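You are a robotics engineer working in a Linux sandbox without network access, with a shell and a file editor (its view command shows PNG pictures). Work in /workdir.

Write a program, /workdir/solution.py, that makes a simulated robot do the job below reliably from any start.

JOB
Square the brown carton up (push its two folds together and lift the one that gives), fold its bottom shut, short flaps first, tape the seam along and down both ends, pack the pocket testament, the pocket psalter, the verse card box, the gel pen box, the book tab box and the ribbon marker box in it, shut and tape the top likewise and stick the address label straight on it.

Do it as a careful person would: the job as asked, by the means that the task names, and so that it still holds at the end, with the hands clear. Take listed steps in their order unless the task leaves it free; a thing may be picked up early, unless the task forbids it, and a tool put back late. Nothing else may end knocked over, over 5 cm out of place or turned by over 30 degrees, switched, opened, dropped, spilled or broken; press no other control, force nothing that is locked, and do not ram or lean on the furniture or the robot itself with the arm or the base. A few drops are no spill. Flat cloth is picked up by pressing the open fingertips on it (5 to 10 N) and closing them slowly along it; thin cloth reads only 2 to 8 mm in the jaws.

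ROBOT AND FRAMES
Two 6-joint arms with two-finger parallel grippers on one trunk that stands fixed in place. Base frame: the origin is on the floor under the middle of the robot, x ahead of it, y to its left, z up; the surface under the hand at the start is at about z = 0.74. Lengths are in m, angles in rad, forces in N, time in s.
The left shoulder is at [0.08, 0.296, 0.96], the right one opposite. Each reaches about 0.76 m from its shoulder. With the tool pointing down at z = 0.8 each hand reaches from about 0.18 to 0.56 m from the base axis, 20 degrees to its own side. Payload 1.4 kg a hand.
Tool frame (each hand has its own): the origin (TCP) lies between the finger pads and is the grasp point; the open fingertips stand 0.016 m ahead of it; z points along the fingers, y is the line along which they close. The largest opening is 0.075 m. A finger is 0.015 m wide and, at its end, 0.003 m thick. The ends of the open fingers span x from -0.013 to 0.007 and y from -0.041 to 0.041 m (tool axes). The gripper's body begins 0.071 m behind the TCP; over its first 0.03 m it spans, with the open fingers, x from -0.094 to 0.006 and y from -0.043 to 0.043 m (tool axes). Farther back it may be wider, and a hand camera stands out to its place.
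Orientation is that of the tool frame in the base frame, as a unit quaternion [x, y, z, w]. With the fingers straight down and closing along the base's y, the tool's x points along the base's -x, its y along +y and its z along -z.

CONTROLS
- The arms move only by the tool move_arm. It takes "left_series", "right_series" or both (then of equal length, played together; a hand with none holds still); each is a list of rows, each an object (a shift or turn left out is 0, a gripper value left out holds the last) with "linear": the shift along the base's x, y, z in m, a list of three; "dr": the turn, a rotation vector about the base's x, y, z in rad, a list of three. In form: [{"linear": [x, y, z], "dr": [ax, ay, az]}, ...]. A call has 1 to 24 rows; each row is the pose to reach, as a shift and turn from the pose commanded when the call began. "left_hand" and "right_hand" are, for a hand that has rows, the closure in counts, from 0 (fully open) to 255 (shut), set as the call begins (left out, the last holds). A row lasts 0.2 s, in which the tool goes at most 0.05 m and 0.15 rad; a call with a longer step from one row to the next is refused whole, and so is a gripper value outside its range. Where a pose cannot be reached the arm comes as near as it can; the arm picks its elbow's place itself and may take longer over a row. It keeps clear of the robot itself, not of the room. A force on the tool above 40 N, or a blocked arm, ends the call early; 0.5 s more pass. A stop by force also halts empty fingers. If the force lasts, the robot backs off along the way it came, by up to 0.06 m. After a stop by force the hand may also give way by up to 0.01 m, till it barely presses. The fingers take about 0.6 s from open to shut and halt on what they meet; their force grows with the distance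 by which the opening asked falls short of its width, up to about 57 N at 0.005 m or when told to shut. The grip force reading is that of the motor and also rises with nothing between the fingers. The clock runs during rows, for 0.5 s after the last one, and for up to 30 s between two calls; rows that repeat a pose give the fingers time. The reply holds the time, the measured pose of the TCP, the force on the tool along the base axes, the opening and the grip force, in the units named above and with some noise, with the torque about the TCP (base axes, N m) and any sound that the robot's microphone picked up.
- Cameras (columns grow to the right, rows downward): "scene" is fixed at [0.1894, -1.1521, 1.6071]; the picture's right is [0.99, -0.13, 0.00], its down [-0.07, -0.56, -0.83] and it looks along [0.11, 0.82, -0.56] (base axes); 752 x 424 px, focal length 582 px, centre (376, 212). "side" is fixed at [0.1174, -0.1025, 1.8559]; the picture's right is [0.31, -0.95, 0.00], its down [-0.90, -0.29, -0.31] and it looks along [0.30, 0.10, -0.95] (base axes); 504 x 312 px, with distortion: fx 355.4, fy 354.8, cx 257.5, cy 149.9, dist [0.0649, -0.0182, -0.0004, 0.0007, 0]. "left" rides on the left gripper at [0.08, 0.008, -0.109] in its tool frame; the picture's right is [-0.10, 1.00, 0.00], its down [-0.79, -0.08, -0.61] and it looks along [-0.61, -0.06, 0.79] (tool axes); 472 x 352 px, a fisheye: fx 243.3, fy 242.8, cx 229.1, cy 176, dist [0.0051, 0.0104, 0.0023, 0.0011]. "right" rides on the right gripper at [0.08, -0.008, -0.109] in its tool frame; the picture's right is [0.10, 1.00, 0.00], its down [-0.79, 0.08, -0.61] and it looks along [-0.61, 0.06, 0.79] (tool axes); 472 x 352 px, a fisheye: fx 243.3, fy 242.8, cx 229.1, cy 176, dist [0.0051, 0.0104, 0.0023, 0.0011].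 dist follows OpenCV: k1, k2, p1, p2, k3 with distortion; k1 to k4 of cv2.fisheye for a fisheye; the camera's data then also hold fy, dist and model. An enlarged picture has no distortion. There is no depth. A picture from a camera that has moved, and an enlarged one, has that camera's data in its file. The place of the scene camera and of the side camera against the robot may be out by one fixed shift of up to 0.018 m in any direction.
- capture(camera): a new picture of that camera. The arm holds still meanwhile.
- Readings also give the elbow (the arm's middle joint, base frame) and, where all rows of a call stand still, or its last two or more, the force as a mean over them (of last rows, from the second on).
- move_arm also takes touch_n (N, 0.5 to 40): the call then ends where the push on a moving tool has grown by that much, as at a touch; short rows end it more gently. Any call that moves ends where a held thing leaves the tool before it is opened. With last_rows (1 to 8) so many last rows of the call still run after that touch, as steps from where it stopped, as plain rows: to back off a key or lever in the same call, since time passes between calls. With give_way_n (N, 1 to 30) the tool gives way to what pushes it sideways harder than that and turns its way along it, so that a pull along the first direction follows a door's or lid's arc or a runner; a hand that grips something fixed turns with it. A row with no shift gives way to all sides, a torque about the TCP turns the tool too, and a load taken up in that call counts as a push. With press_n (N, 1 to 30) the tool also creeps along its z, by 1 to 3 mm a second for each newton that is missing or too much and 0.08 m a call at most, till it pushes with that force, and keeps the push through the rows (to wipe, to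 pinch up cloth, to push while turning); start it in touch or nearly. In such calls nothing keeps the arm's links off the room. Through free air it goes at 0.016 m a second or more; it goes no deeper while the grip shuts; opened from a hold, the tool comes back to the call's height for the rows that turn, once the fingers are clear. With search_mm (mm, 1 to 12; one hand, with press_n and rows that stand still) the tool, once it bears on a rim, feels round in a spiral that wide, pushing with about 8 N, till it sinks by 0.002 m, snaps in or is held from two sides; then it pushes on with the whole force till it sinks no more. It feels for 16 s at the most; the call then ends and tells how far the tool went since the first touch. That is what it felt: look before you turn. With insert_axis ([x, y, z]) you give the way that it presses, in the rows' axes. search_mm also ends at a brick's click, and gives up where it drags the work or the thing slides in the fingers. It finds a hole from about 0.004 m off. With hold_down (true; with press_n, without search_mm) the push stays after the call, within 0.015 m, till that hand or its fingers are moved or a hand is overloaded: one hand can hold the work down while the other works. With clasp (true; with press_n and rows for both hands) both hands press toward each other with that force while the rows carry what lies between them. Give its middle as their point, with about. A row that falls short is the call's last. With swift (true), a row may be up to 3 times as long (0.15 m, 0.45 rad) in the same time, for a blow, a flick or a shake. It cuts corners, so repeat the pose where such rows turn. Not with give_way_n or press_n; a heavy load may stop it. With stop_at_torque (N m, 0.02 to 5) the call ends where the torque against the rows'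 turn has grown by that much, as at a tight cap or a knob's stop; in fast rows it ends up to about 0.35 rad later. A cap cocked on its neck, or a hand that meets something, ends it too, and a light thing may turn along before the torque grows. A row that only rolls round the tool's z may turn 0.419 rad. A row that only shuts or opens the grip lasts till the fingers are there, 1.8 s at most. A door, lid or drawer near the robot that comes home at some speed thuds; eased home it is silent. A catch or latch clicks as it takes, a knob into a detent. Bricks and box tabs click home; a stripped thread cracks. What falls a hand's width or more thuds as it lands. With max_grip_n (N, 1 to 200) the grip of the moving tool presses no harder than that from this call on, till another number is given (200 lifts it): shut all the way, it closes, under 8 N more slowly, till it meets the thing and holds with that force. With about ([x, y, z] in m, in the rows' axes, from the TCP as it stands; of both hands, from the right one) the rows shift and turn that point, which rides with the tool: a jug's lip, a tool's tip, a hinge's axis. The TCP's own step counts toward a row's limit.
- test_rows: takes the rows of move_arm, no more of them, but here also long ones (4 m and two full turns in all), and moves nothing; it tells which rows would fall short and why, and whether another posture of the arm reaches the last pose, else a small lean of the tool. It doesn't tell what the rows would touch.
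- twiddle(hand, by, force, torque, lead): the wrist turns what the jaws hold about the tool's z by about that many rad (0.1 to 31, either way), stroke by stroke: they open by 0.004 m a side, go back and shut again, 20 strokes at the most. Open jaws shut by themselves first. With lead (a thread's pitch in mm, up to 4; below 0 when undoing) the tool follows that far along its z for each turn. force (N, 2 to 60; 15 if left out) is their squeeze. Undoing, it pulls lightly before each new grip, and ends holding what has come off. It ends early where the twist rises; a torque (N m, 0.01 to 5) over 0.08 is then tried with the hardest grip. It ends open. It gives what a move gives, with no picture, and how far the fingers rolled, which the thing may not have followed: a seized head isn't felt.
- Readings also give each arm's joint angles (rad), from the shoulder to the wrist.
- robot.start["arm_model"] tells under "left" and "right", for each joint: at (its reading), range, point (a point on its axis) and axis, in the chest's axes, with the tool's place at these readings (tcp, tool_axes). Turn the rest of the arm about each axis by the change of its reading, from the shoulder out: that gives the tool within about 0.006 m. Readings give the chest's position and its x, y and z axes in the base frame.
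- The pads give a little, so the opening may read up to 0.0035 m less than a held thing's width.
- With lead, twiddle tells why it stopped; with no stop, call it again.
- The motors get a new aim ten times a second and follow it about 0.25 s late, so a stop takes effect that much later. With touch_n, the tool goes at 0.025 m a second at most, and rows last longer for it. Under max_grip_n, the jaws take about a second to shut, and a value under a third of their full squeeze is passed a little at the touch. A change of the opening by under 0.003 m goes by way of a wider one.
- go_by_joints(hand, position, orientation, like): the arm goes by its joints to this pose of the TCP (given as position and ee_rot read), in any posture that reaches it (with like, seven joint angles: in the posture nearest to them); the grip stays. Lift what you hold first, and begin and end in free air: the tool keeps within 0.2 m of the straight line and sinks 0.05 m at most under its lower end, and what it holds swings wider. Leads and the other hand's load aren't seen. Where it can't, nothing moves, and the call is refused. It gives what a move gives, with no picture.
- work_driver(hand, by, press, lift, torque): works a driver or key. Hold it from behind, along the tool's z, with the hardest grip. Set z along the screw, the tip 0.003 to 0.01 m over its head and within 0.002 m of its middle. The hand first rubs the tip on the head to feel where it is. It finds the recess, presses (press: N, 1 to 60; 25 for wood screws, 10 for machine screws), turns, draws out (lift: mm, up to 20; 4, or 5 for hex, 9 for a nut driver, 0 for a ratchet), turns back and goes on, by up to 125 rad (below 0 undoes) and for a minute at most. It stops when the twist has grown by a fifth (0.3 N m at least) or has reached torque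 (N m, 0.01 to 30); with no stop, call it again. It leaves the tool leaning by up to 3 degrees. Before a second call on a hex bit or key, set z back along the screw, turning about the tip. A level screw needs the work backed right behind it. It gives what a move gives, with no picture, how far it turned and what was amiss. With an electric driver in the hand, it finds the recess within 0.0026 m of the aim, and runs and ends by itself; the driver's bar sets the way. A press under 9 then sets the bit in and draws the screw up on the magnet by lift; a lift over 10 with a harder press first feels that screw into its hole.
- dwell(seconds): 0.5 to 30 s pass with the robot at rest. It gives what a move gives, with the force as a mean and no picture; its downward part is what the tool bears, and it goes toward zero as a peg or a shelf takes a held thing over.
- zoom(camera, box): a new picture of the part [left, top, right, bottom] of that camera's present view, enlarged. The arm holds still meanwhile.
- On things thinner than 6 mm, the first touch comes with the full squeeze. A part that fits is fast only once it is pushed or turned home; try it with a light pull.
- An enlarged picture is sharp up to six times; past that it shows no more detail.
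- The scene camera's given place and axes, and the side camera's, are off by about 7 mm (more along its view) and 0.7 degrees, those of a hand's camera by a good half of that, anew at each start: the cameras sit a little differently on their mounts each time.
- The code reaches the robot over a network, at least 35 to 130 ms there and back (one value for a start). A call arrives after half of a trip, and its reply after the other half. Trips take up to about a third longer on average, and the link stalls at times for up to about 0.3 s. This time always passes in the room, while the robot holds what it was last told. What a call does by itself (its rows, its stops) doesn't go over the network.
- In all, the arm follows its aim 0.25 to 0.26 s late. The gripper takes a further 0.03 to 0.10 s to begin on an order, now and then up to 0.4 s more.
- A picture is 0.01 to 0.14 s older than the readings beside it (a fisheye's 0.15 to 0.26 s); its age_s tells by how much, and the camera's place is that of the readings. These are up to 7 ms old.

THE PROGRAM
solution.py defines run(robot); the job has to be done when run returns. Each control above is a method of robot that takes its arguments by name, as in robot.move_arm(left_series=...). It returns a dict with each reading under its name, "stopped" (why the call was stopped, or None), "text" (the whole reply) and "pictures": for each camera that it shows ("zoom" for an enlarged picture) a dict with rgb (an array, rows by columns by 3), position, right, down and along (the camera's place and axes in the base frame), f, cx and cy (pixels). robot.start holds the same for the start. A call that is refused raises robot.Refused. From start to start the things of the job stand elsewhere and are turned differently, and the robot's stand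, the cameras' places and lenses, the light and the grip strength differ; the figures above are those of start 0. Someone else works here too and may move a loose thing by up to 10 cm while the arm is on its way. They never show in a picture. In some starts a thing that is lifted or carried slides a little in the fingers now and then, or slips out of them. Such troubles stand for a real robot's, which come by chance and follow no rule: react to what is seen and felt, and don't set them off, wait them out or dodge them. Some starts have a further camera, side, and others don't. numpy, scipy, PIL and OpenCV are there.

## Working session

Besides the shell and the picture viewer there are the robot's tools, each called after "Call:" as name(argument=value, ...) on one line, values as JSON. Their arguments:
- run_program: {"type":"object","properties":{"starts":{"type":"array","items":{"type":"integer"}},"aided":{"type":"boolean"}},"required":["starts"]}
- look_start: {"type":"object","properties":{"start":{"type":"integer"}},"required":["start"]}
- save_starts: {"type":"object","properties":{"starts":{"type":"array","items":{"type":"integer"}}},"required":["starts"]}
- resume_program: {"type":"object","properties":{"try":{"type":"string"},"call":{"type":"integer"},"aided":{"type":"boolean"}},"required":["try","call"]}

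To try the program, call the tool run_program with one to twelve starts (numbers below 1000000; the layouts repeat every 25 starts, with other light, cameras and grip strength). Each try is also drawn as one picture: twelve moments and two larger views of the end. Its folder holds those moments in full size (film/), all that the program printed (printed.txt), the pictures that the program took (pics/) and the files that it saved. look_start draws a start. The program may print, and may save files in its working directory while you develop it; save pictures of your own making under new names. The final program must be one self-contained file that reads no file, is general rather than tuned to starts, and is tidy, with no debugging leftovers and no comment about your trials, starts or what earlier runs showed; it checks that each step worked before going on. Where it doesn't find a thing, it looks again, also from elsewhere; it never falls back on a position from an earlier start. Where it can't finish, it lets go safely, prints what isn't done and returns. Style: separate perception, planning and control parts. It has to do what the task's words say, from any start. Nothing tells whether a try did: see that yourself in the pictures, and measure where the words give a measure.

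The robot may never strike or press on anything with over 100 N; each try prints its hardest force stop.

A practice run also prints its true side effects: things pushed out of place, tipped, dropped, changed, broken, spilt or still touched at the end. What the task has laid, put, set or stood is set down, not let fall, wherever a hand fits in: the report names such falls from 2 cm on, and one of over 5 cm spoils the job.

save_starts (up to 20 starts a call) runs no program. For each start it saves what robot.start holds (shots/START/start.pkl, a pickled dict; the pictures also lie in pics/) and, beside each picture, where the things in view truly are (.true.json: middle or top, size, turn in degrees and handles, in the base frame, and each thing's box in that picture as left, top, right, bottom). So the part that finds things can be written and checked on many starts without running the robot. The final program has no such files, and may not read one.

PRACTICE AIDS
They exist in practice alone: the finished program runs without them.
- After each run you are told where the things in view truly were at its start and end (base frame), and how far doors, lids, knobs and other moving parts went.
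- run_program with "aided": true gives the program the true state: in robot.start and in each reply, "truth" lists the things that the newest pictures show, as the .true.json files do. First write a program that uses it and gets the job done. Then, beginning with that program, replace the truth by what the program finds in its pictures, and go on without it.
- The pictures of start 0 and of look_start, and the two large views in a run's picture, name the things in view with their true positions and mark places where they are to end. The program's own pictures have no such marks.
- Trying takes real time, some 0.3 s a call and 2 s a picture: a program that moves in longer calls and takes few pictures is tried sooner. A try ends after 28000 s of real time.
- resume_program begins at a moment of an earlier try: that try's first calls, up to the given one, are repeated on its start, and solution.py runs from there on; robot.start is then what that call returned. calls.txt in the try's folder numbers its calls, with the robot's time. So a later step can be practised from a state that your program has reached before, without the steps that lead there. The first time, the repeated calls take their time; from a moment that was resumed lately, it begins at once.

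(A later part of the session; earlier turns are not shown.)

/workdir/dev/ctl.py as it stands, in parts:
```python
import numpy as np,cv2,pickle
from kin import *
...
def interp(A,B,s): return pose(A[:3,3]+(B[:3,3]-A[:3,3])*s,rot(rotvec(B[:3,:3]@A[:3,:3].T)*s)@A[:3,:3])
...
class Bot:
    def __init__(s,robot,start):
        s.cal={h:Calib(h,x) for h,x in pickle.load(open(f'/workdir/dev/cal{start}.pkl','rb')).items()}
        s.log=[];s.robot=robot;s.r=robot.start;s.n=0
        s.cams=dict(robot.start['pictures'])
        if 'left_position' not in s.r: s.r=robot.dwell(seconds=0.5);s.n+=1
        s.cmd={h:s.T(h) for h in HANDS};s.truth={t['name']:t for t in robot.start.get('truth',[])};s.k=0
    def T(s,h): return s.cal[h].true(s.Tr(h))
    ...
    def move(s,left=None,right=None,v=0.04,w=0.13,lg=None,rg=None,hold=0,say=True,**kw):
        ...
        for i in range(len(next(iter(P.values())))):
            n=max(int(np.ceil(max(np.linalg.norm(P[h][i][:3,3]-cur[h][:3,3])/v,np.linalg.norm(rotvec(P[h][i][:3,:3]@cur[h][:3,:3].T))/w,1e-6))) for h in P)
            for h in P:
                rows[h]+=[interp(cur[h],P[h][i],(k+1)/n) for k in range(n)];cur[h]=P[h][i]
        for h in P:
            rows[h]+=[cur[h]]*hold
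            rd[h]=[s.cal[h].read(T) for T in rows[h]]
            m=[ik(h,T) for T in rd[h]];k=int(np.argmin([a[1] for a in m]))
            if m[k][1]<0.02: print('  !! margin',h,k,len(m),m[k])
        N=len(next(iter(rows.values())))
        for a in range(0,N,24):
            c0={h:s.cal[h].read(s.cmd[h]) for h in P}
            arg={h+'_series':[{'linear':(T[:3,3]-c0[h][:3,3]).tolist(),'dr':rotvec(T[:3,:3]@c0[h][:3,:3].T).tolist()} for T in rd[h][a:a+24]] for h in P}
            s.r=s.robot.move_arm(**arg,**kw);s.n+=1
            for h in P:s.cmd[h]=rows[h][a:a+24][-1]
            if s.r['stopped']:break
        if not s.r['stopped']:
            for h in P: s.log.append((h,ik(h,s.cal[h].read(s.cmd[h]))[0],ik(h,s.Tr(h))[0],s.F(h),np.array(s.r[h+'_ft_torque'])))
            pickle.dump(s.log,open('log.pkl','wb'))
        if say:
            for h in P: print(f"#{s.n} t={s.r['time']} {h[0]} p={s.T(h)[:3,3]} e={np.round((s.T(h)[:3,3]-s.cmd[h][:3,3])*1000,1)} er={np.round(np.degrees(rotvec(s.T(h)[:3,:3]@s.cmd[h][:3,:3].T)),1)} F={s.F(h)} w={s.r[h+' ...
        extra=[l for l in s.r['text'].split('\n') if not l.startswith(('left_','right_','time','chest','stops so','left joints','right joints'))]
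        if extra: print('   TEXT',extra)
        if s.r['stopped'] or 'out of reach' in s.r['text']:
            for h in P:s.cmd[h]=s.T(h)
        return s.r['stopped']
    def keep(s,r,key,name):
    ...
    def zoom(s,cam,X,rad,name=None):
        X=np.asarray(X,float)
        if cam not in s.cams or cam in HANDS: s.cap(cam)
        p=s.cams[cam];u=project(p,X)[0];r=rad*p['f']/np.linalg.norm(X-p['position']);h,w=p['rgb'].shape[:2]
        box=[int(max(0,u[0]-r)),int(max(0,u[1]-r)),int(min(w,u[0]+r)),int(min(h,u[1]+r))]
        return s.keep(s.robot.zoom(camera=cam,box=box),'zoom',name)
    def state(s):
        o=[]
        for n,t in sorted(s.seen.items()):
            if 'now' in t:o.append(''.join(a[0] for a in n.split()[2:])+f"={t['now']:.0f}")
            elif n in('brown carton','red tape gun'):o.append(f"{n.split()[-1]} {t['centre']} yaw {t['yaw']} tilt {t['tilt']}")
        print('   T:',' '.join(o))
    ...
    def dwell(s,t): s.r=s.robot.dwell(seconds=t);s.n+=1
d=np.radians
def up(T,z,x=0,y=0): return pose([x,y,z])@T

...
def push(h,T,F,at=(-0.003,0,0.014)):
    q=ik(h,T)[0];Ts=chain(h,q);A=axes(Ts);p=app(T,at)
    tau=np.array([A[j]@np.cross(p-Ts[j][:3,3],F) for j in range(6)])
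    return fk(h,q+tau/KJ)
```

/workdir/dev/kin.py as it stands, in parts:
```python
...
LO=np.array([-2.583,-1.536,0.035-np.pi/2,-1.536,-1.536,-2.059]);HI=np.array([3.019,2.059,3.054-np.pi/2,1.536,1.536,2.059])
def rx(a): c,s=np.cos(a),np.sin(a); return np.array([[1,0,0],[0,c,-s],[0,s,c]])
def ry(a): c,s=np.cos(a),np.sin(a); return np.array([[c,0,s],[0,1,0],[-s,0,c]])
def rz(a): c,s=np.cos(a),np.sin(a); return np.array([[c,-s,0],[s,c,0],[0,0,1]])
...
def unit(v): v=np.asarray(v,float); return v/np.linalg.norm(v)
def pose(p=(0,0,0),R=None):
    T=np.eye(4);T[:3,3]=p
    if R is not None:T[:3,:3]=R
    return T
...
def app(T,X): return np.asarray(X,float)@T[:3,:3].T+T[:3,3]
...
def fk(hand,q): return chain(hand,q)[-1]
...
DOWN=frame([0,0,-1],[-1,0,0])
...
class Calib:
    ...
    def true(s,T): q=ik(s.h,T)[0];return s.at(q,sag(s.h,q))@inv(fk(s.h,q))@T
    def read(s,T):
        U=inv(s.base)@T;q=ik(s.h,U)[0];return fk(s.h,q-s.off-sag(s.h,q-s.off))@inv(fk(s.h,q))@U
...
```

View /workdir/view/a.png

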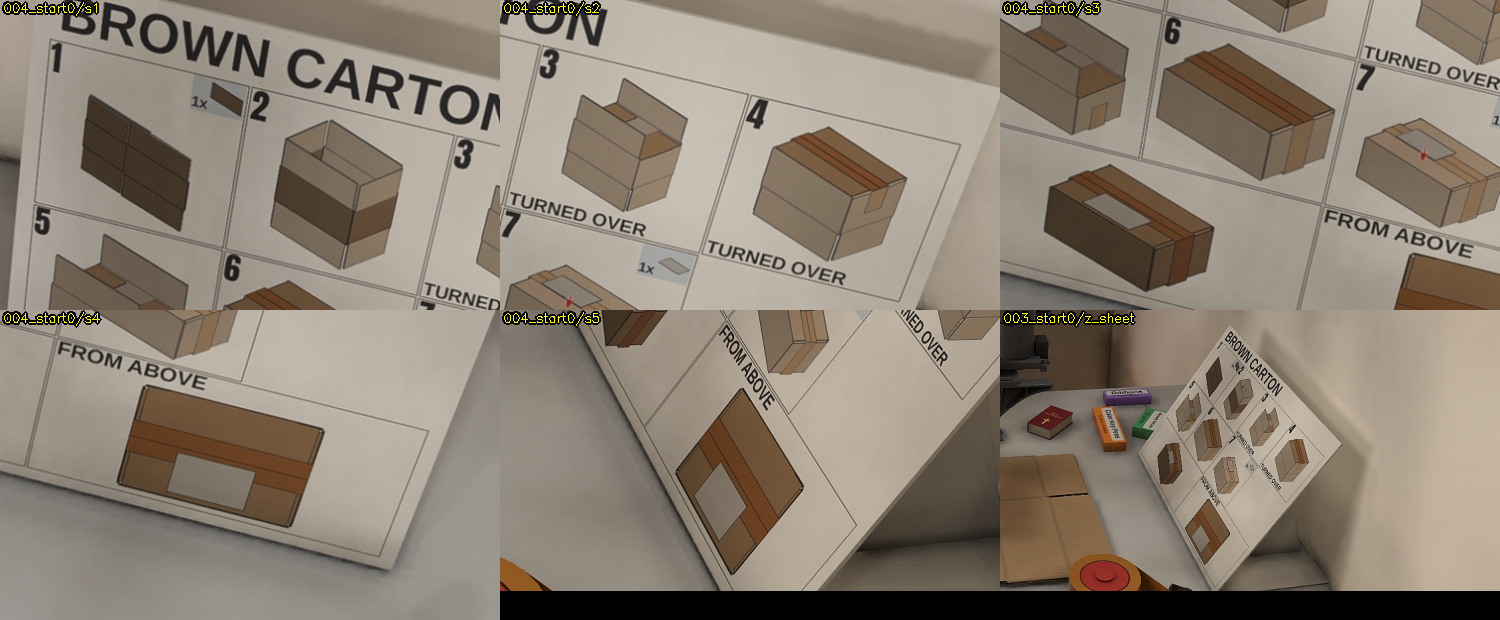

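View /workdir/view/b.png

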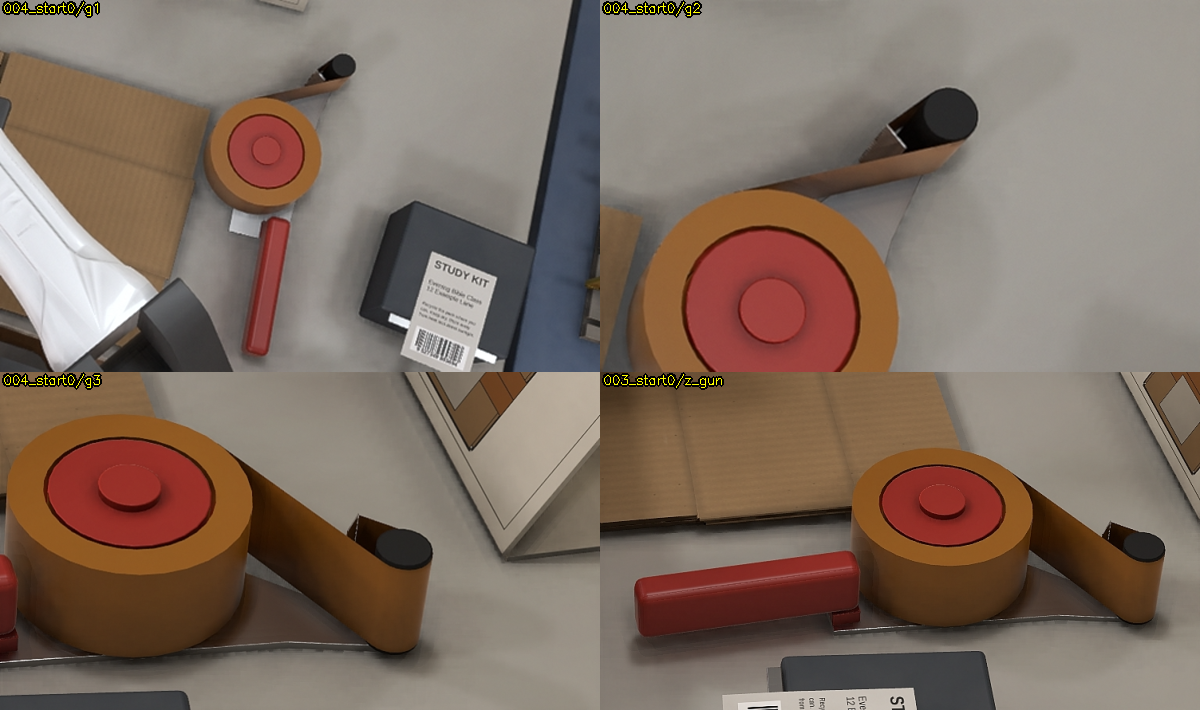

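```bash
cd /workdir && cat > solution.py <<'E'
import sys; sys.path.insert(0,'/workdir/dev')
from ctl import *
def run(robot):
    b=Bot(robot,10)
    c=b.truth['brown carton']
    C=pose([*c['centre'][:2],0.74],rz(np.radians(c['yaw']+90)))
    def tip(x,y,z,R=DOWN): return C@pose([x,y,z],R)@pose([0.003,0,-0.016])
    def look(n):
        b.zoom('scene',app(C,[0,-0.05,0.08]),0.2,n);b.state()
    RL=rx(d(-30))@DOWN
    b.move(left=tip(0,0.125,0.06,RL),right=tip(0,-0.28,0.08),lg=255,rg=255,say=False)
    b.move(left=tip(0,0.117,0.008,RL),right=tip(0,-0.275,0.004),v=0.02,say=False)
    b.move(left=tip(0,0.117,-0.001,RL),v=0.004,hold=2,say=False)
    b.move(right=tip(0,-0.262,0.004),v=0.004,hold=2,say=False)
    def hold(z,F,tl):
        u=unit([0,np.sqrt(.37**2-z*z),-z]);Fw=C[:3,:3]@u*F
        return dict(left=push('left',tip(0,0.117,-0.001,RL),-Fw),right=push('right',tip(0,0.114-u[1]*.374,0.004+z,rx(d(tl))@DOWN),Fw))
    b.move(**hold(0,6,0),v=0.006,hold=2,say=False)
    b.move(**hold(0.03,6,-5),v=0.01,hold=2,say=False)
    b.move(**hold(0.03,21,-5),v=0.01,w=0.05,hold=3);look('a')
    def arc(a,F,tl,deep):
        Cc=np.array([0,-0.106-0.15*np.cos(a),0.003+0.15*np.sin(a)]);u=unit(np.array([0,0.114,0.003])-Cc);Fw=C[:3,:3]@u*F
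        R=rx(d(tl))@DOWN
        p=Cc+R@[0,-0.004-0.2*deep,deep]
        return push('left',tip(0,0.117,-0.001,RL),-Fw*[1,1,0]),push('right',tip(*p,R),Fw)
    a0=15
    for a1 in (30,50,70,90,105):
        P=[arc(d(a),6,-5-(a-15)*0.25,0.004+(a-15)*0.00015) for a in np.arange(a0,a1+1,5)]
        b.move(left=[p[0] for p in P],right=[p[1] for p in P],v=0.012,hold=3);look('a');a0=a1
    b.move(right=up(b.cmd['right'],0.03,y=-0.12),v=0.015,hold=3);look('rel')
    b.dwell(5);look('rel')
E
```

```text
(no output)
```

Call:
run_program(starts=[10], aided=true)

```text
start 10: the program ran to its end; ended at 36 s after 22 calls; force stops 0; side effects: none; picture: runs/013_start10/film.png
truly, at the start (base frame, m): brown carton middle [0.387, -0.009, 0.742], turned -100.0 degrees; pocket testament middle [0.304, 0.186, 0.752], turned -78.0 degrees; brown carton inside top [0.343, -0.001, 0.818], turned -100.0 degrees; pocket psalter middle [0.255, 0.299, 0.749], turned 80.0 degrees; verse card box middle [0.423, 0.167, 0.752], turned -91.0 degrees; gel pen box middle [0.547, 0.259, 0.751], turned -179.0 degrees; book tab box middle [0.431, 0.303, 0.75], turned -149.0 degrees; ribbon marker box middle [0.648, 0.311, 0.75], turned -68.0 degrees; address label middle [0.446, -0.493, 0.815], turned -92.0 degrees; brown carton back bottom flap middle [0.274, -0.142, 0.751], turned to 0.0 degrees (shut 90.0, open 0.0); brown carton front bottom flap middle [0.3, 0.006, 0.742], turned to 0.0 degrees (shut 90.0, open 0.0); brown carton left bottom flap middle [0.309, 0.04, 0.748], turned to 0.0 degrees (shut 90.0, open 0.0); brown carton right bottom flap middle [0.272, -0.177, 0.744], turned to -0.0 degrees (shut 90.0, open 0.0); brown carton back wall middle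 [0.362, -0.157, 0.751], turned to 178.0 degrees (shut 90.0, open 0.0); brown carton left wall middle [0.393, 0.026, 0.748], turned to 2.0 degrees (shut 90.0, open 0.0); brown carton right wall middle [0.356, -0.192, 0.744], turned to 2.0 degrees (shut 90.0, open 0.0)
truly, at the end (base frame, m): brown carton middle [0.392, -0.016, 0.742], turned -98.0 degrees; pocket testament middle [0.304, 0.186, 0.752], turned -78.0 degrees; brown carton inside top [0.348, -0.01, 0.818], turned -98.0 degrees; pocket psalter middle [0.255, 0.299, 0.749], turned 80.0 degrees; verse card box middle [0.423, 0.167, 0.752], turned -91.0 degrees; gel pen box middle [0.547, 0.259, 0.751], turned -179.0 degrees; book tab box middle [0.431, 0.303, 0.75], turned -149.0 degrees; ribbon marker box middle [0.648, 0.311, 0.75], turned -68.0 degrees; address label middle [0.446, -0.493, 0.815], turned -92.0 degrees; brown carton left wall middle [0.4, 0.044, 0.8], turned to 47.0 degrees (shut 90.0, open 0.0); brown carton back wall middle [0.378, -0.117, 0.855], turned to 133.0 degrees (shut 90.0, open 0.0); brown carton left bottom flap middle [0.316, 0.055, 0.8], turned to 0.0 degrees (shut 90.0, open 0.0); brown carton right wall middle [0.37, -0.177, 0.797], turned to 47.0 degrees (shut 90.0, open 0.0); brown carton left top flap middle [0.484, 0.032, 0.799], turned to 1.4 degrees (shut 90.0, open 0.0); brown carton back top flap middle [0.466, -0.129, 0.855], turned to 0.0 degrees (shut 90.0, open 0.0); brown carton back bottom flap middle [0.29, -0.105, 0.855], turned to 0.0 degrees (shut 90.0, open 0.0)
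truly, parts that move: brown carton back bottom flap turns from 90 (shut) to 0 (open) degrees: 0 at the start, 0 to 0 on the way, 0 at the end; brown carton front bottom flap turns from 90 (shut) to 0 (open) degrees: 0 at the start, 0 to 0 on the way, 0 at the end; brown carton left bottom flap turns from 90 (shut) to 0 (open) degrees: 0 at the start, 0 to 0 on the way, 0 at the end; brown carton right bottom flap turns from 90 (shut) to 0 (open) degrees: -0 at the start, -0 to -0 on the way, -0 at the end; brown carton back wall turns from 90 (shut) to 0 (open) degrees: 178 at the start, 74.8 to 178 on the way, 133 at the end; brown carton left wall turns from 90 (shut) to 0 (open) degrees: 2 at the start, 2 to 105.3 on the way, 47 at the end; brown carton right wall turns from 90 (shut) to 0 (open) degrees: 2 at the start, 2 to 105.2 on the way, 47 at the end; brown carton left top flap turns from 90 (shut) to 0 (open) degrees: 0 at the start, 0 to 7.4 on the way, 1.4 at the end
.3 -2.8] w=0.0002
#7 t=12.4 r p=[ 0.3513 -0.253   0.7937] e=[-25.1 -50.4  -6.5] er=[-14.4   4.8   2.7] F=[ -2.8 -20.5   1. ] w=0.0002
   T: carton [0.391, -0.006, 0.742] yaw -98.0 tilt 0 bw=165 lbf=0 ltf=0 lw=15 rbf=-0 rtf=-0 rw=15
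#9 t=15.7 l p=[0.4067 0.1124 0.7563] e=[ 2.2 11.  -3.7] er=[ 3.1 -0.9 -0.3] F=[1.6 6.2 3.5] w=0.0002
#9 t=15.7 r p=[ 0.3453 -0.2473  0.8284] e=[ -8.5 -20.6   1. ] er=[-5.1  1.9  1.4] F=[-0.1 -8.6 -1.8] w=0.0002
   T: carton [0.388, -0.003, 0.755] yaw -99.0 tilt 7 bw=169 lbf=0 ltf=0 lw=11 rbf=-0 rtf=-0 rw=11
#11 t=18.7 l p=[0.4067 0.1124 0.7562] e=[ 2.2 10.5 -3.5] er=[ 3.  -0.9 -0.3] F=[2.6 5.7 4.8] w=0.0002
#11 t=18.7 r p=[ 0.3545 -0.2105  0.865 ] e=[ -5.7 -17.7   3.1] er=[-4.3  1.3  1.6] F=[-4.8 -7.9  1.9] w=0.0002
   T: carton [0.389, -0.005, 0.742] yaw -99.0 tilt 0 bw=133 lbf=0 ltf=0 lw=47 rbf=-0 rtf=-0 rw=47
#13 t=21.8 l p=[0.4067 0.1125 0.7563] e=[ 2.2  9.9 -3. ] er=[ 2.8 -1.  -0.3] F=[-1.9  6.5  3.5] w=0.0002
#13 t=21.8 r p=[ 0.3595 -0.1704  0.8908] e=[ -8.4 -22.5   8.8] er=[-5.4  2.   2. ] F=[-4.1 -7.3  5.7] w=0.0002
   T: carton [0.388, -0.005, 0.742] yaw -99.0 tilt 0 bw=114 lbf=0 ltf=0 lw=66 rbf=-0 rtf=-0 rw=66
#15 t=24.9 l p=[0.4066 0.1125 0.7559] e=[ 2.   9.1 -2.9] er=[ 2.4 -0.9 -0.2] F=[-4.3  6.8  6. ] w=0.0002
#15 t=24.9 r p=[ 0.3659 -0.1287  0.9018] e=[-10.  -30.8  17.1] er=[-7.   2.5  3.2] F=[-1.7 -8.2 13. ] w=0.0002
   T: carton [0.388, -0.005, 0.743] yaw -99.0 tilt 1 bw=98 lbf=0 ltf=0 lw=82 rbf=-0 rtf=-0 rw=82
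  !! margin right 6 10 (array([ 0.6598,  0.9888, -0.7432,  1.6143,  0.2477,  0.8829]), np.float64(-0.07830906511193225))
#17 t=26.7 l p=[0.4077 0.114  0.756 ] e=[ 3.  10.  -2.5] er=[ 2.3 -0.6  0.4] F=[ 1.2 10.5  4.4] w=0.0002
#17 t=26.7 r p=[ 0.3776 -0.0854  0.8972] e=[ -3.9 -24.6  22.4] er=[-0.8  0.1  4.6] F=[-10.7 -10.1  23.5] w=0.0002
   TEXT ['right hand out of reach, approached as far as the arm can: row 6 (row 6: joint 4 at its end (1 is at the shoulder); short by 0.006 m and 0.017 rad)']
   T: carton [0.389, -0.014, 0.744] yaw -99.0 tilt 1 bw=75 lbf=0 ltf=7 lw=105 rbf=-0 rtf=-0 rw=105
  !! margin right 0 12 (array([ 0.6148,  0.8231, -0.5394,  1.5507,  0.2921,  0.7597]), np.float64(-0.014702301766955639))
#19 t=29.8 r p=[ 0.3774 -0.1913  0.9064] e=[ -0.2  14.  -20.8] er=[ 2.2  0.  -4.8] F=[5.7 2.7 0.7] w=0.0002
   T: carton [0.392, -0.016, 0.742] yaw -98.0 tilt 0 bbf=0 btf=0 bw=133 lbf=0 ltf=1 lw=47 rw=47
   T: carton [0.392, -0.016, 0.742] yaw -98.0 tilt 0 bbf=0 btf=0 bw=133 lbf=0 ltf=1 lw=47 rw=47
```

```bash
cd /workdir && tools/v 4 380
```

```text
(no output)
```

View /workdir/view/a.png

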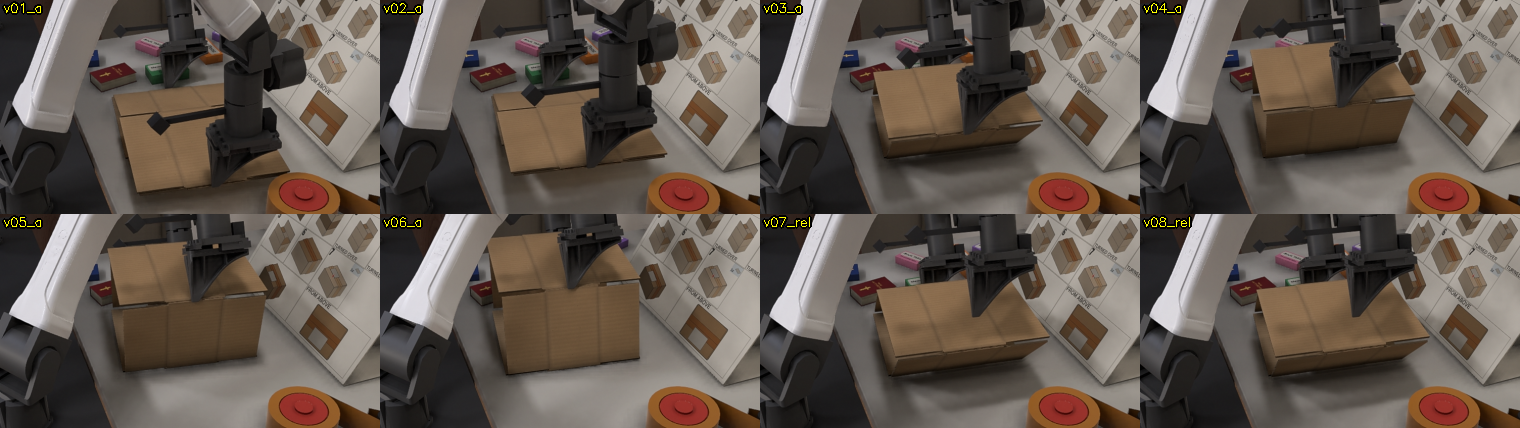

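```bash
cd /workdir && python3 - <<'E'
s=open('dev/ctl.py').read()
s=s.replace("def __init__(s,robot,start):","def __init__(s,robot,start,run=None,call=None):")
s=s.replace("s.truth={t['name']:t for t in robot.start.get('truth',[])};s.k=0","""s.truth={t['name']:t for t in robot.start.get('truth',[])};s.k=0;s.hist={};s.mem={};s.seen=dict(s.truth)
        if run:
            s.hist=pickle.load(open(glob.glob(f'/workdir/runs/{run:03d}_start{start}*/hist.pkl')[0],'rb'))
            s.hist={k:v for k,v in s.hist.items() if k<=call};s.n+=call
            s.cmd,t,s.mem=copy.deepcopy(s.hist[max(s.hist)]);t.update(s.truth);s.truth=t
    def note(s):
        s.hist[s.n]=copy.deepcopy((s.cmd,s.truth,s.mem));pickle.dump(s.hist,open('hist.pkl','wb'))""")
s=s.replace("import numpy as np,cv2,pickle","import numpy as np,cv2,pickle,glob,copy")
s=s.replace("            if m[k][1]<0.02: print('  !! margin',h,k,len(m),m[k])","""            if m[k][1]<0.005: print('  !! margin',h,k,len(m),np.degrees(m[k][0]).round(),round(m[k][1],3))
            for i,(q,mg) in enumerate(m):
                if mg<0.005: rd[h][i]=fk(h,np.clip(q,LO+.005,HI-.005));rows[h][i]=s.cal[h].true(rd[h][i])""")
s=s.replace("""        if s.r['stopped'] or 'out of reach' in s.r['text']:
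            for h in P:s.cmd[h]=s.T(h)
""","""        if s.r['stopped']:
            for h in P:s.cmd[h]=s.T(h)
        if s.r.get('truth'): s.seen={t['name']:t for t in s.r['truth']};s.truth.update(s.seen)
        s.note()
""")
s=s.replace("        return p\n    def cap","        s.note()\n        return p\n    def cap")
open('dev/ctl.py','w').write(s)
E
cat > dev/steps.py <<'E'
from ctl import *
RL=rx(d(-30))@DOWN
def flatframe(b):
    c=b.truth['brown carton'];return pose([*c['centre'][:2],0.74],rz(np.radians(c['yaw']+90)))
def tipin(C): return lambda x,y,z,R=DOWN: C@pose([x,y,z],R)@pose([0.003,0,-0.016])
def arc(C,a,F,tl,deep,pit=0):
    tip=tipin(C)
    Cc=np.array([0,-0.106-0.15*np.cos(a),0.003+0.15*np.sin(a)]);u=unit(np.array([0,0.114,0.003])-Cc);Fw=C[:3,:3]@u*F
    R=rx(d(tl))@ry(d(-pit))@DOWN
    p=Cc+R@[0,-0.004-0.2*deep,deep]
    return push('left',tip(0,0.117,-0.001,RL),-Fw*[1,1,0]),push('right',tip(*p,R),Fw)
def square(b):
    C=b.mem['C']=flatframe(b);tip=tipin(C)
    b.move(left=tip(0,0.125,0.06,RL),right=tip(0,-0.28,0.08),lg=255,rg=255,say=False)
    b.move(left=tip(0,0.117,0.008,RL),right=tip(0,-0.275,0.004),v=0.02,say=False)
    b.move(left=tip(0,0.117,-0.001,RL),v=0.004,hold=2,say=False)
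    b.move(right=tip(0,-0.262,0.004),v=0.004,hold=2,say=False)
    def hold(z,F,tl):
        u=unit([0,np.sqrt(.37**2-z*z),-z]);Fw=C[:3,:3]@u*F
        return dict(left=push('left',tip(0,0.117,-0.001,RL),-Fw),right=push('right',tip(0,0.114-u[1]*.374,0.004+z,rx(d(tl))@DOWN),Fw))
    b.move(**hold(0,6,0),v=0.006,hold=2,say=False)
    b.move(**hold(0.03,6,-5),v=0.01,hold=2,say=False)
    b.move(**hold(0.03,21,-5),v=0.01,w=0.05,hold=3,say=False)
E
cat > solution.py <<'E'
import sys; sys.path.insert(0,'/workdir/dev')
from steps import *
def run(robot):
    b=Bot(robot,10)
    square(b);C=b.mem['C'];print('truth' in b.r);b.state()
    def look(n):
        b.zoom('scene',app(C,[0,-0.05,0.08]),0.2,n);b.state()
    def go(A,F,**kw):
        P=[arc(C,d(a),np.interp(a,[15,30,50],[18,12,F]),np.interp(a,[15,90],[-5,-15]),np.interp(a,[15,90],[.004,.008]),np.interp(a,[15,90],[0,12])) for a in A]
        b.move(left=[p[0] for p in P],right=[p[1] for p in P],v=0.012,hold=2,**kw)
    go(range(15,91,5),4);look('a')
    for F in (3,2,1,0):
        go([90],F);b.state()
    look('b')
    b.move(right=up(b.cmd['right'],0.04,y=-0.12),v=0.01,hold=3);look('rel')
    b.dwell(20);look('rel')
E
```

```text
(no output)
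```

Call:
run_program(starts=[10], aided=true)

```text
start 10: the program ran to its end; ended at 48 s after 19 calls; force stops 0; side effects: none; picture: runs/014_start10/film.png
truly, at the start (base frame, m): brown carton middle [0.387, -0.009, 0.742], turned -100.0 degrees; pocket testament middle [0.304, 0.186, 0.752], turned -78.0 degrees; brown carton inside top [0.343, -0.001, 0.818], turned -100.0 degrees; pocket psalter middle [0.255, 0.299, 0.749], turned 80.0 degrees; verse card box middle [0.423, 0.167, 0.752], turned -91.0 degrees; gel pen box middle [0.547, 0.259, 0.751], turned -179.0 degrees; book tab box middle [0.431, 0.303, 0.75], turned -149.0 degrees; ribbon marker box middle [0.648, 0.311, 0.75], turned -68.0 degrees; address label middle [0.446, -0.493, 0.815], turned -92.0 degrees; brown carton back bottom flap middle [0.274, -0.142, 0.751], turned to 0.0 degrees (shut 90.0, open 0.0); brown carton front bottom flap middle [0.3, 0.006, 0.742], turned to 0.0 degrees (shut 90.0, open 0.0); brown carton left bottom flap middle [0.309, 0.04, 0.748], turned to 0.0 degrees (shut 90.0, open 0.0); brown carton right bottom flap middle [0.272, -0.177, 0.744], turned to -0.0 degrees (shut 90.0, open 0.0); brown carton back wall middle [0.362, -0.157, 0.751], turned to 178.0 degrees (shut 90.0, open 0.0); brown carton left wall middle [0.393, 0.026, 0.748], turned to 2.0 degrees (shut 90.0, open 0.0); brown carton right wall middle [0.356, -0.192, 0.744], turned to 2.0 degrees (shut 90.0, open 0.0)
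truly, at the end (base frame, m): brown carton middle [0.392, -0.007, 0.742], turned -99.0 degrees; pocket testament middle [0.304, 0.186, 0.752], turned -78.0 degrees; brown carton inside top [0.348, 0.0, 0.818], turned -99.0 degrees; pocket psalter middle [0.255, 0.299, 0.749], turned 80.0 degrees; verse card box middle [0.423, 0.167, 0.752], turned -91.0 degrees; gel pen box middle [0.547, 0.259, 0.751], turned -179.0 degrees; book tab box middle [0.431, 0.303, 0.75], turned -149.0 degrees; ribbon marker box middle [0.648, 0.311, 0.75], turned -68.0 degrees; address label middle [0.446, -0.493, 0.815], turned -92.0 degrees; brown carton left wall middle [0.4, 0.042, 0.788], turned to 34.8 degrees (shut 90.0, open 0.0); brown carton left bottom flap middle [0.316, 0.055, 0.788], turned to -0.0 degrees (shut 90.0, open 0.0); brown carton left top flap middle [0.484, 0.029, 0.788], turned to 0.0 degrees (shut 90.0, open 0.0); brown carton front bottom flap middle [0.304, 0.007, 0.742], turned to 0.9 degrees (shut 90.0, open 0.0); brown carton front top flap middle [0.48, -0.021, 0.742], turned to 0.1 degrees (shut 90.0, open 0.0); brown carton back wall middle [0.373, -0.128, 0.831], turned to 145.2 degrees (shut 90.0, open 0.0); brown carton right wall middle [0.365, -0.177, 0.785], turned to 34.8 degrees (shut 90.0, open 0.0)
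truly, parts that move: brown carton back bottom flap turns from 90 (shut) to 0 (open) degrees: 0 at the start, 0 to 0 on the way, 0 at the end; brown carton front bottom flap turns from 90 (shut) to 0 (open) degrees: 0 at the start, 0 to 0.9 on the way, 0.9 at the end; brown carton left bottom flap turns from 90 (shut) to 0 (open) degrees: 0 at the start, 0 to 0 on the way, -0 at the end; brown carton right bottom flap turns from 90 (shut) to 0 (open) degrees: -0 at the start, -0 to -0 on the way, -0 at the end; brown carton back wall turns from 90 (shut) to 0 (open) degrees: 178 at the start, 93.9 to 178 on the way, 145.2 at the end; brown carton left wall turns from 90 (shut) to 0 (open) degrees: 2 at the start, 2 to 86.1 on the way, 34.8 at the end; brown carton right wall turns from 90 (shut) to 0 (open) degrees: 2 at the start, 2 to 86.1 on the way, 34.8 at the end; brown carton left top flap turns from 90 (shut) to 0 (open) degrees: 0 at the start, 0 to 0 on the way, 0 at the end
True
   T: carton [0.393, -0.006, 0.742] yaw -99.0 tilt 0 bw=165 lbf=-0 ltf=0 lw=15 rbf=-0 rtf=-0 rw=15
#9 t=19.0 l p=[0.4087 0.1121 0.756 ] e=[ 3.6  5.  -0.7] er=[ 1.1 -1.1 -0.2] F=[1.6 3.9 3.6] w=0.0002
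#9 t=19.0 r p=[ 0.3638 -0.1217  0.9062] e=[ -6.2 -19.6   9.4] er=[-4.8  1.2  1.7] F=[-3.2 -6.3 10.9] w=0.0002
   T: carton [0.39, -0.007, 0.743] yaw -100.0 tilt 1 bw=94 lbf=-0 ltf=0 lw=86 rbf=-0 rtf=-0 rw=86
#11 t=20.2 l p=[0.4087 0.1123 0.7559] e=[3.5 3.4 0.2] er=[ 0.6 -1.  -0.1] F=[0.2 2.5 2.8] w=0.0002
#11 t=20.2 r p=[ 0.3634 -0.1238  0.906 ] e=[ -5.  -18.3   8.1] er=[-4.4  0.9  1.6] F=[ 3.3  1.3 13.6] w=0.0002
   T: carton [0.39, -0.007, 0.743] yaw -100.0 tilt 1 bw=95 lbf=-0 ltf=0 lw=85 rbf=-0 rtf=-0 rw=85
#12 t=21.4 l p=[0.4087 0.1123 0.7557] e=[3.3 1.5 1. ] er=[ 0.3 -0.6 -0.2] F=[-3.2  3.8  4.1] w=0.0002
#12 t=21.4 r p=[ 0.3634 -0.1248  0.9061] e=[ -3.3 -15.7   7.1] er=[-3.9  0.7  1.4] F=[-0.8 -3.9  9.5] w=0.0002
   T: carton [0.39, -0.007, 0.743] yaw -100.0 tilt 1 bw=95 lbf=-0 ltf=0 lw=85 rbf=-0 rtf=-0 rw=85
#13 t=22.6 l p=[0.4086 0.1126 0.7557] e=[ 3.1 -0.1  1.9] er=[-0.2 -0.5 -0.2] F=[5.  1.3 4.2] w=0.0002
#13 t=22.6 r p=[ 0.3629 -0.1254  0.9064] e=[ -2.2 -12.8   6.2] er=[-3.6  0.2  1.1] F=[-2.3 -5.   5.7] w=0.0002
   T: carton [0.39, -0.007, 0.743] yaw -100.0 tilt 1 bw=96 lbf=-0 ltf=0 lw=84 rbf=-0 rtf=-0 rw=84
#14 t=23.8 l p=[0.4087 0.1129 0.7559] e=[ 3.  -1.7  3. ] er=[-0.7 -0.5 -0. ] F=[ 5.4 -0.2  2.5] w=0.0002
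#14 t=23.8 r p=[ 0.363  -0.1263  0.9065] e=[ -0.5 -10.2   5.1] er=[-2.8 -0.1  1. ] F=[-1.7 -2.7  4.9] w=0.0002
   T: carton [0.39, -0.007, 0.743] yaw -100.0 tilt 1 bw=96 lbf=-0 ltf=0 lw=84 rbf=-0 rtf=-0 rw=84
   T: carton [0.39, -0.007, 0.743] yaw -100.0 tilt 1 bw=96 lbf=-0 ltf=0 lw=84 rbf=-0 rtf=-0 rw=84
#16 t=27.6 r p=[ 0.363  -0.2356  0.9409] e=[-0.5  0.4 -0.5] er=[-0.2 -0.1 -0.5] F=[3.7 2.7 1.3] w=0.0002
   T: carton [0.392, -0.007, 0.742] yaw -99.0 tilt 0 bw=145 fbf=1 ftf=0 lbf=-0 ltf=0 lw=35 rw=35
   T: carton [0.392, -0.007, 0.742] yaw -99.0 tilt 0 bw=145 fbf=1 ftf=0 lbf=-0 ltf=0 lw=35 rw=35
```

```bash
cd /workdir
cat > solution.py <<'E'
import sys; sys.path.insert(0,'/workdir/dev')
from steps import *
def run(robot):
    b=Bot(robot,10,14,10)
    C=b.mem['C'];S=C@pose([0,-0.13,0])@inv(C)
    b.move(left=up(b.cmd['left'],0.012),right=up(b.cmd['right'],0.015),v=0.01);b.state()
    b.move(left=S@b.cmd['left'],right=S@b.cmd['right'],v=0.015);b.state()
    b.move(left=up(b.cmd['left'],-0.012),right=up(b.cmd['right'],-0.015),v=0.01);b.state()
    C=b.mem['C']=S@C;tip=tipin(C)
    def look(n):
        b.zoom('scene',app(C,[0,0.03,0.08]),0.2,n);b.state()
    def over(a):
        a=d(a);Cc=np.array([0,-0.106-0.15*np.cos(a),0.003+0.15*np.sin(a)])
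        F=np.array([0,np.sin(a),np.cos(a)])*2.6*a+np.array([0,np.cos(a),-np.sin(a)])*np.interp(a,d([90,130,170]),[7,5,1])
        R=rx(d(np.interp(a,d([90,170]),[-15,0])))@ry(d(-12))@DOWN
        return push('right',tip(*(Cc+R@[0,-0.0056,0.008]),R),C[:3,:3]@F)
    b.move(right=[over(a) for a in (90,95)],v=0.01,hold=1);look('a')
    b.move(left=up(b.cmd['left'],0.02,y=0.04),v=0.01,say=False);b.move(left=up(b.cmd['left'],0.12,y=0.2),say=False);b.state()
    for a0,a1 in ((95,115),(115,135),(135,155),(155,170)):
        st=b.move(right=[over(a) for a in range(a0,a1+1,5)],v=0.012,hold=1);look('a')
        if st:break
    b.move(right=[over(a) for a in range(a1,119,-5)],v=0.012);b.state()
    b.move(right=up(b.cmd['right'],0.06,y=-0.12),v=0.01,hold=3);look('rel')
E
```

```text
(no output)
```

Call:
resume_program(try="014_start10", call=10, aided=true)

```text
start 10: the program ran to its end; ended at 39 s after 17 calls; force stops 2, the hardest at 54 N; side effects: none; picture: runs/015_start10/film.png
truly, at the start (base frame, m): brown carton middle [0.387, -0.009, 0.742], turned -100.0 degrees; pocket testament middle [0.304, 0.186, 0.752], turned -78.0 degrees; brown carton inside top [0.343, -0.001, 0.818], turned -100.0 degrees; pocket psalter middle [0.255, 0.299, 0.749], turned 80.0 degrees; verse card box middle [0.423, 0.167, 0.752], turned -91.0 degrees; gel pen box middle [0.547, 0.259, 0.751], turned -179.0 degrees; book tab box middle [0.431, 0.303, 0.75], turned -149.0 degrees; ribbon marker box middle [0.648, 0.311, 0.75], turned -68.0 degrees; address label middle [0.446, -0.493, 0.815], turned -92.0 degrees; brown carton back bottom flap middle [0.274, -0.142, 0.751], turned to 0.0 degrees (shut 90.0, open 0.0); brown carton front bottom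 flap middle [0.3, 0.006, 0.742], turned to 0.0 degrees (shut 90.0, open 0.0); brown carton left bottom flap middle [0.309, 0.04, 0.748], turned to 0.0 degrees (shut 90.0, open 0.0); brown carton right bottom flap middle [0.272, -0.177, 0.744], turned to -0.0 degrees (shut 90.0, open 0.0); brown carton back wall middle [0.362, -0.157, 0.751], turned to 178.0 degrees (shut 90.0, open 0.0); brown carton left wall middle [0.393, 0.026, 0.748], turned to 2.0 degrees (shut 90.0, open 0.0); brown carton right wall middle [0.356, -0.192, 0.744], turned to 2.0 degrees (shut 90.0, open 0.0)
truly, at the end (base frame, m): brown carton middle [0.354, -0.177, 0.742], turned -91.0 degrees; pocket testament middle [0.304, 0.186, 0.752], turned -78.0 degrees; brown carton inside top [0.31, -0.176, 0.818], turned -91.0 degrees; pocket psalter middle [0.255, 0.299, 0.749], turned 80.0 degrees; verse card box middle [0.423, 0.167, 0.752], turned -91.0 degrees; gel pen box middle [0.547, 0.259, 0.751], turned -179.0 degrees; book tab box middle [0.431, 0.303, 0.75], turned -149.0 degrees; ribbon marker box middle [0.648, 0.311, 0.75], turned -68.0 degrees; address label middle [0.446, -0.493, 0.815], turned -92.0 degrees; brown carton right wall middle [0.352, -0.288, 0.819], turned to 90.0 degrees (shut 90.0, open 0.0); brown carton back wall middle [0.354, -0.177, 0.895], turned to 90.0 degrees (shut 90.0, open 0.0); brown carton right bottom flap middle [0.267, -0.287, 0.818], turned to -0.0 degrees (shut 90.0, open 0.0); brown carton right top flap middle [0.437, -0.289, 0.818], turned to 1.8 degrees (shut 90.0, open 0.0); brown carton back bottom flap middle [0.265, -0.175, 0.895], turned to 0.0 degrees (shut 90.0, open 0.0); brown carton back top flap middle [0.443, -0.178, 0.895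], turned to 0.0 degrees (shut 90.0, open 0.0); red tape gun middle [0.426, -0.353, 0.769], turned 0.0 degrees
truly, parts that move: brown carton back bottom flap turns from 90 (shut) to 0 (open) degrees: 0 at the start, 0 to 0 on the way, 0 at the end; brown carton front bottom flap turns from 90 (shut) to 0 (open) degrees: 0 at the start, 0 to 1 on the way, 1 at the end; brown carton left bottom flap turns from 90 (shut) to 0 (open) degrees: 0 at the start, 0 to 0 on the way, -0 at the end; brown carton right bottom flap turns from 90 (shut) to 0 (open) degrees: -0 at the start, -0 to -0 on the way, -0 at the end; brown carton back wall turns from 90 (shut) to 0 (open) degrees: 178 at the start, 45 to 178 on the way, 90 at the end; brown carton left wall turns from 90 (shut) to 0 (open) degrees: 2 at the start, 2 to 95.5 on the way, 90.4 at the end; brown carton right wall turns from 90 (shut) to 0 (open) degrees: 2 at the start, 2 to 135.1 on the way, 90 at the end; brown carton left top flap turns from 90 (shut) to 0 (open) degrees: 0 at the start, 0 to 0 on the way, 0 at the end
2 -1.5] w=0.0002
   T: carton [0.389, -0.007, 0.749] yaw -99.0 tilt 1 bw=88 lbf=-0 ltf=0 lw=92 rbf=-0 rtf=-0 rw=92
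#12 t=22.4 l p=[ 0.3824 -0.0174  0.7656] e=[-0.1  3.6 -3.2] er=[ 1.2 -0.3 -0.5] F=[-7.5  5.9  1.5] w=0.0002
#12 t=22.4 r p=[ 0.3456 -0.2353  0.9116] e=[-1.9 -5.2 -0.3] er=[-1.3  0.8 -0. ] F=[5.5 1.6 0.6] w=0.0002
   T: carton [0.366, -0.138, 0.749] yaw -100.0 tilt 3 bw=84 lbf=-0 ltf=0 lw=96 rbf=-0 rtf=-0 rw=96
#13 t=23.4 l p=[ 0.3826 -0.0177  0.7564] e=[ 0.1  3.2 -0.3] er=[ 1.2 -0.4 -0.5] F=[0.8 1.8 1.2] w=0.0002
#13 t=23.4 r p=[ 0.3422 -0.2442  0.9066] e=[ -5.2 -14.1   9.8] er=[-4.   0.7  1.2] F=[-1.7 -1.  22.7] w=0.0002
   T: carton [0.367, -0.138, 0.743] yaw -100.0 tilt 1 bw=90 lbf=-0 ltf=0 lw=90 rbf=-0 rtf=-0 rw=90
#14 t=24.7 r p=[ 0.3413 -0.2401  0.9027] e=[ -3.9 -22.3  13.5] er=[-7.   0.   1.9] F=[-1.2 -2.8 26.4] w=0.0002
   T: carton [0.367, -0.138, 0.743] yaw -100.0 tilt 1 bw=89 lbf=-0 ltf=0 lw=91 rbf=-0 rtf=-0 rw=91
   T: carton [0.367, -0.138, 0.742] yaw -100.0 tilt 0 bbf=0 btf=0 bw=90 rbf=-0 rtf=-0 rw=90 gun [0.426, -0.351, 0.769] yaw 0.0 tilt 0
#19 t=30.0 r p=[ 0.3543 -0.1688  0.877 ] e=[4.  5.7 2.3] er=[ 1.5 -1.1 -0.3] F=[-0.6  1.2  5.1] w=0.0002
   T: carton [0.362, -0.153, 0.742] yaw -100.0 tilt 0 bbf=0 btf=0 bw=51 fbf=1 rbf=-0 rtf=-0 rw=129
#21 t=32.1 r p=[ 0.3507 -0.1576  0.8594] e=[ -2.6 -18.1  16. ] er=[-4.7 -0.   1.8] F=[ 2.8 -0.1 38. ] w=0.0002
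   T: carton [0.36, -0.156, 0.742] yaw -100.0 tilt 0 bbf=0 btf=0 bw=45 fbf=1 rbf=-0 rtf=-0 rw=135
#23 t=33.3 r p=[ 0.3521 -0.1602  0.8657] e=[ -3.1 -45.1  65.8] er=[-8.7 -0.4  2.2] F=[-2.2 -1.  15.5] w=0.0002
   TEXT ['stopped in row 3 (right hand): the force on the tool passed its limit at 47 N (the readings are from after the stop); the commanded pose is now the measured one']
   T: carton [0.358, -0.159, 0.742] yaw -100.0 tilt 0 bbf=0 btf=0 bw=45 fbf=1 rbf=-0 rtf=-0 rw=135
#25 t=34.5 r p=[ 0.3502 -0.163   0.8654] e=[-1.   1.9 -2.9] er=[-6.2 -0.6  3.3] F=[-1.6  0.2 14.4] w=0.0002
   TEXT ['stopped in row 4 (right hand): the force on the tool passed its limit at 54 N (the readings are from after the stop); the commanded pose is now the measured one']
   T: carton [0.356, -0.161, 0.742] yaw -99.0 tilt 0 bbf=0 btf=0 bw=45 fbf=1 rbf=-0 rtf=0 rw=135
#26 t=38.5 r p=[ 0.3496 -0.2789  0.9186] e=[-0.6  4.1 -6.8] er=[ 1.4  1.  -0.8] F=[ 0.4  0.  -1.4] w=0.0002
   T: carton [0.354, -0.177, 0.742] yaw -91.0 tilt 0 bbf=0 btf=0 bw=90 rbf=-0 rtf=2 rw=90 gun [0.426, -0.353, 0.769] yaw 0.0 tilt 0
```

```bash
cd /workdir && tools/v 3 420; cat > solution.py <<'E'
import sys; sys.path.insert(0,'/workdir/dev')
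from steps import *
def run(robot):
    b=Bot(robot,10,14,10)
    C=b.mem['C']
    b.move(right=up(b.cmd['right'],0.006,y=0.005),v=0.005,hold=2);b.state()
    for k in range(2):
        b.move(right=up(b.cmd['right'],0.001,y=0.005),v=0.005,hold=2);b.state()
    for k in range(5):
        b.move(right=up(b.cmd['right'],0.003,y=-0.012),v=0.005,hold=2);b.state()
    b.move(right=up(b.cmd['right'],0.03,y=-0.06),v=0.01,hold=3);b.state()
E
```

```text
(no output)
```

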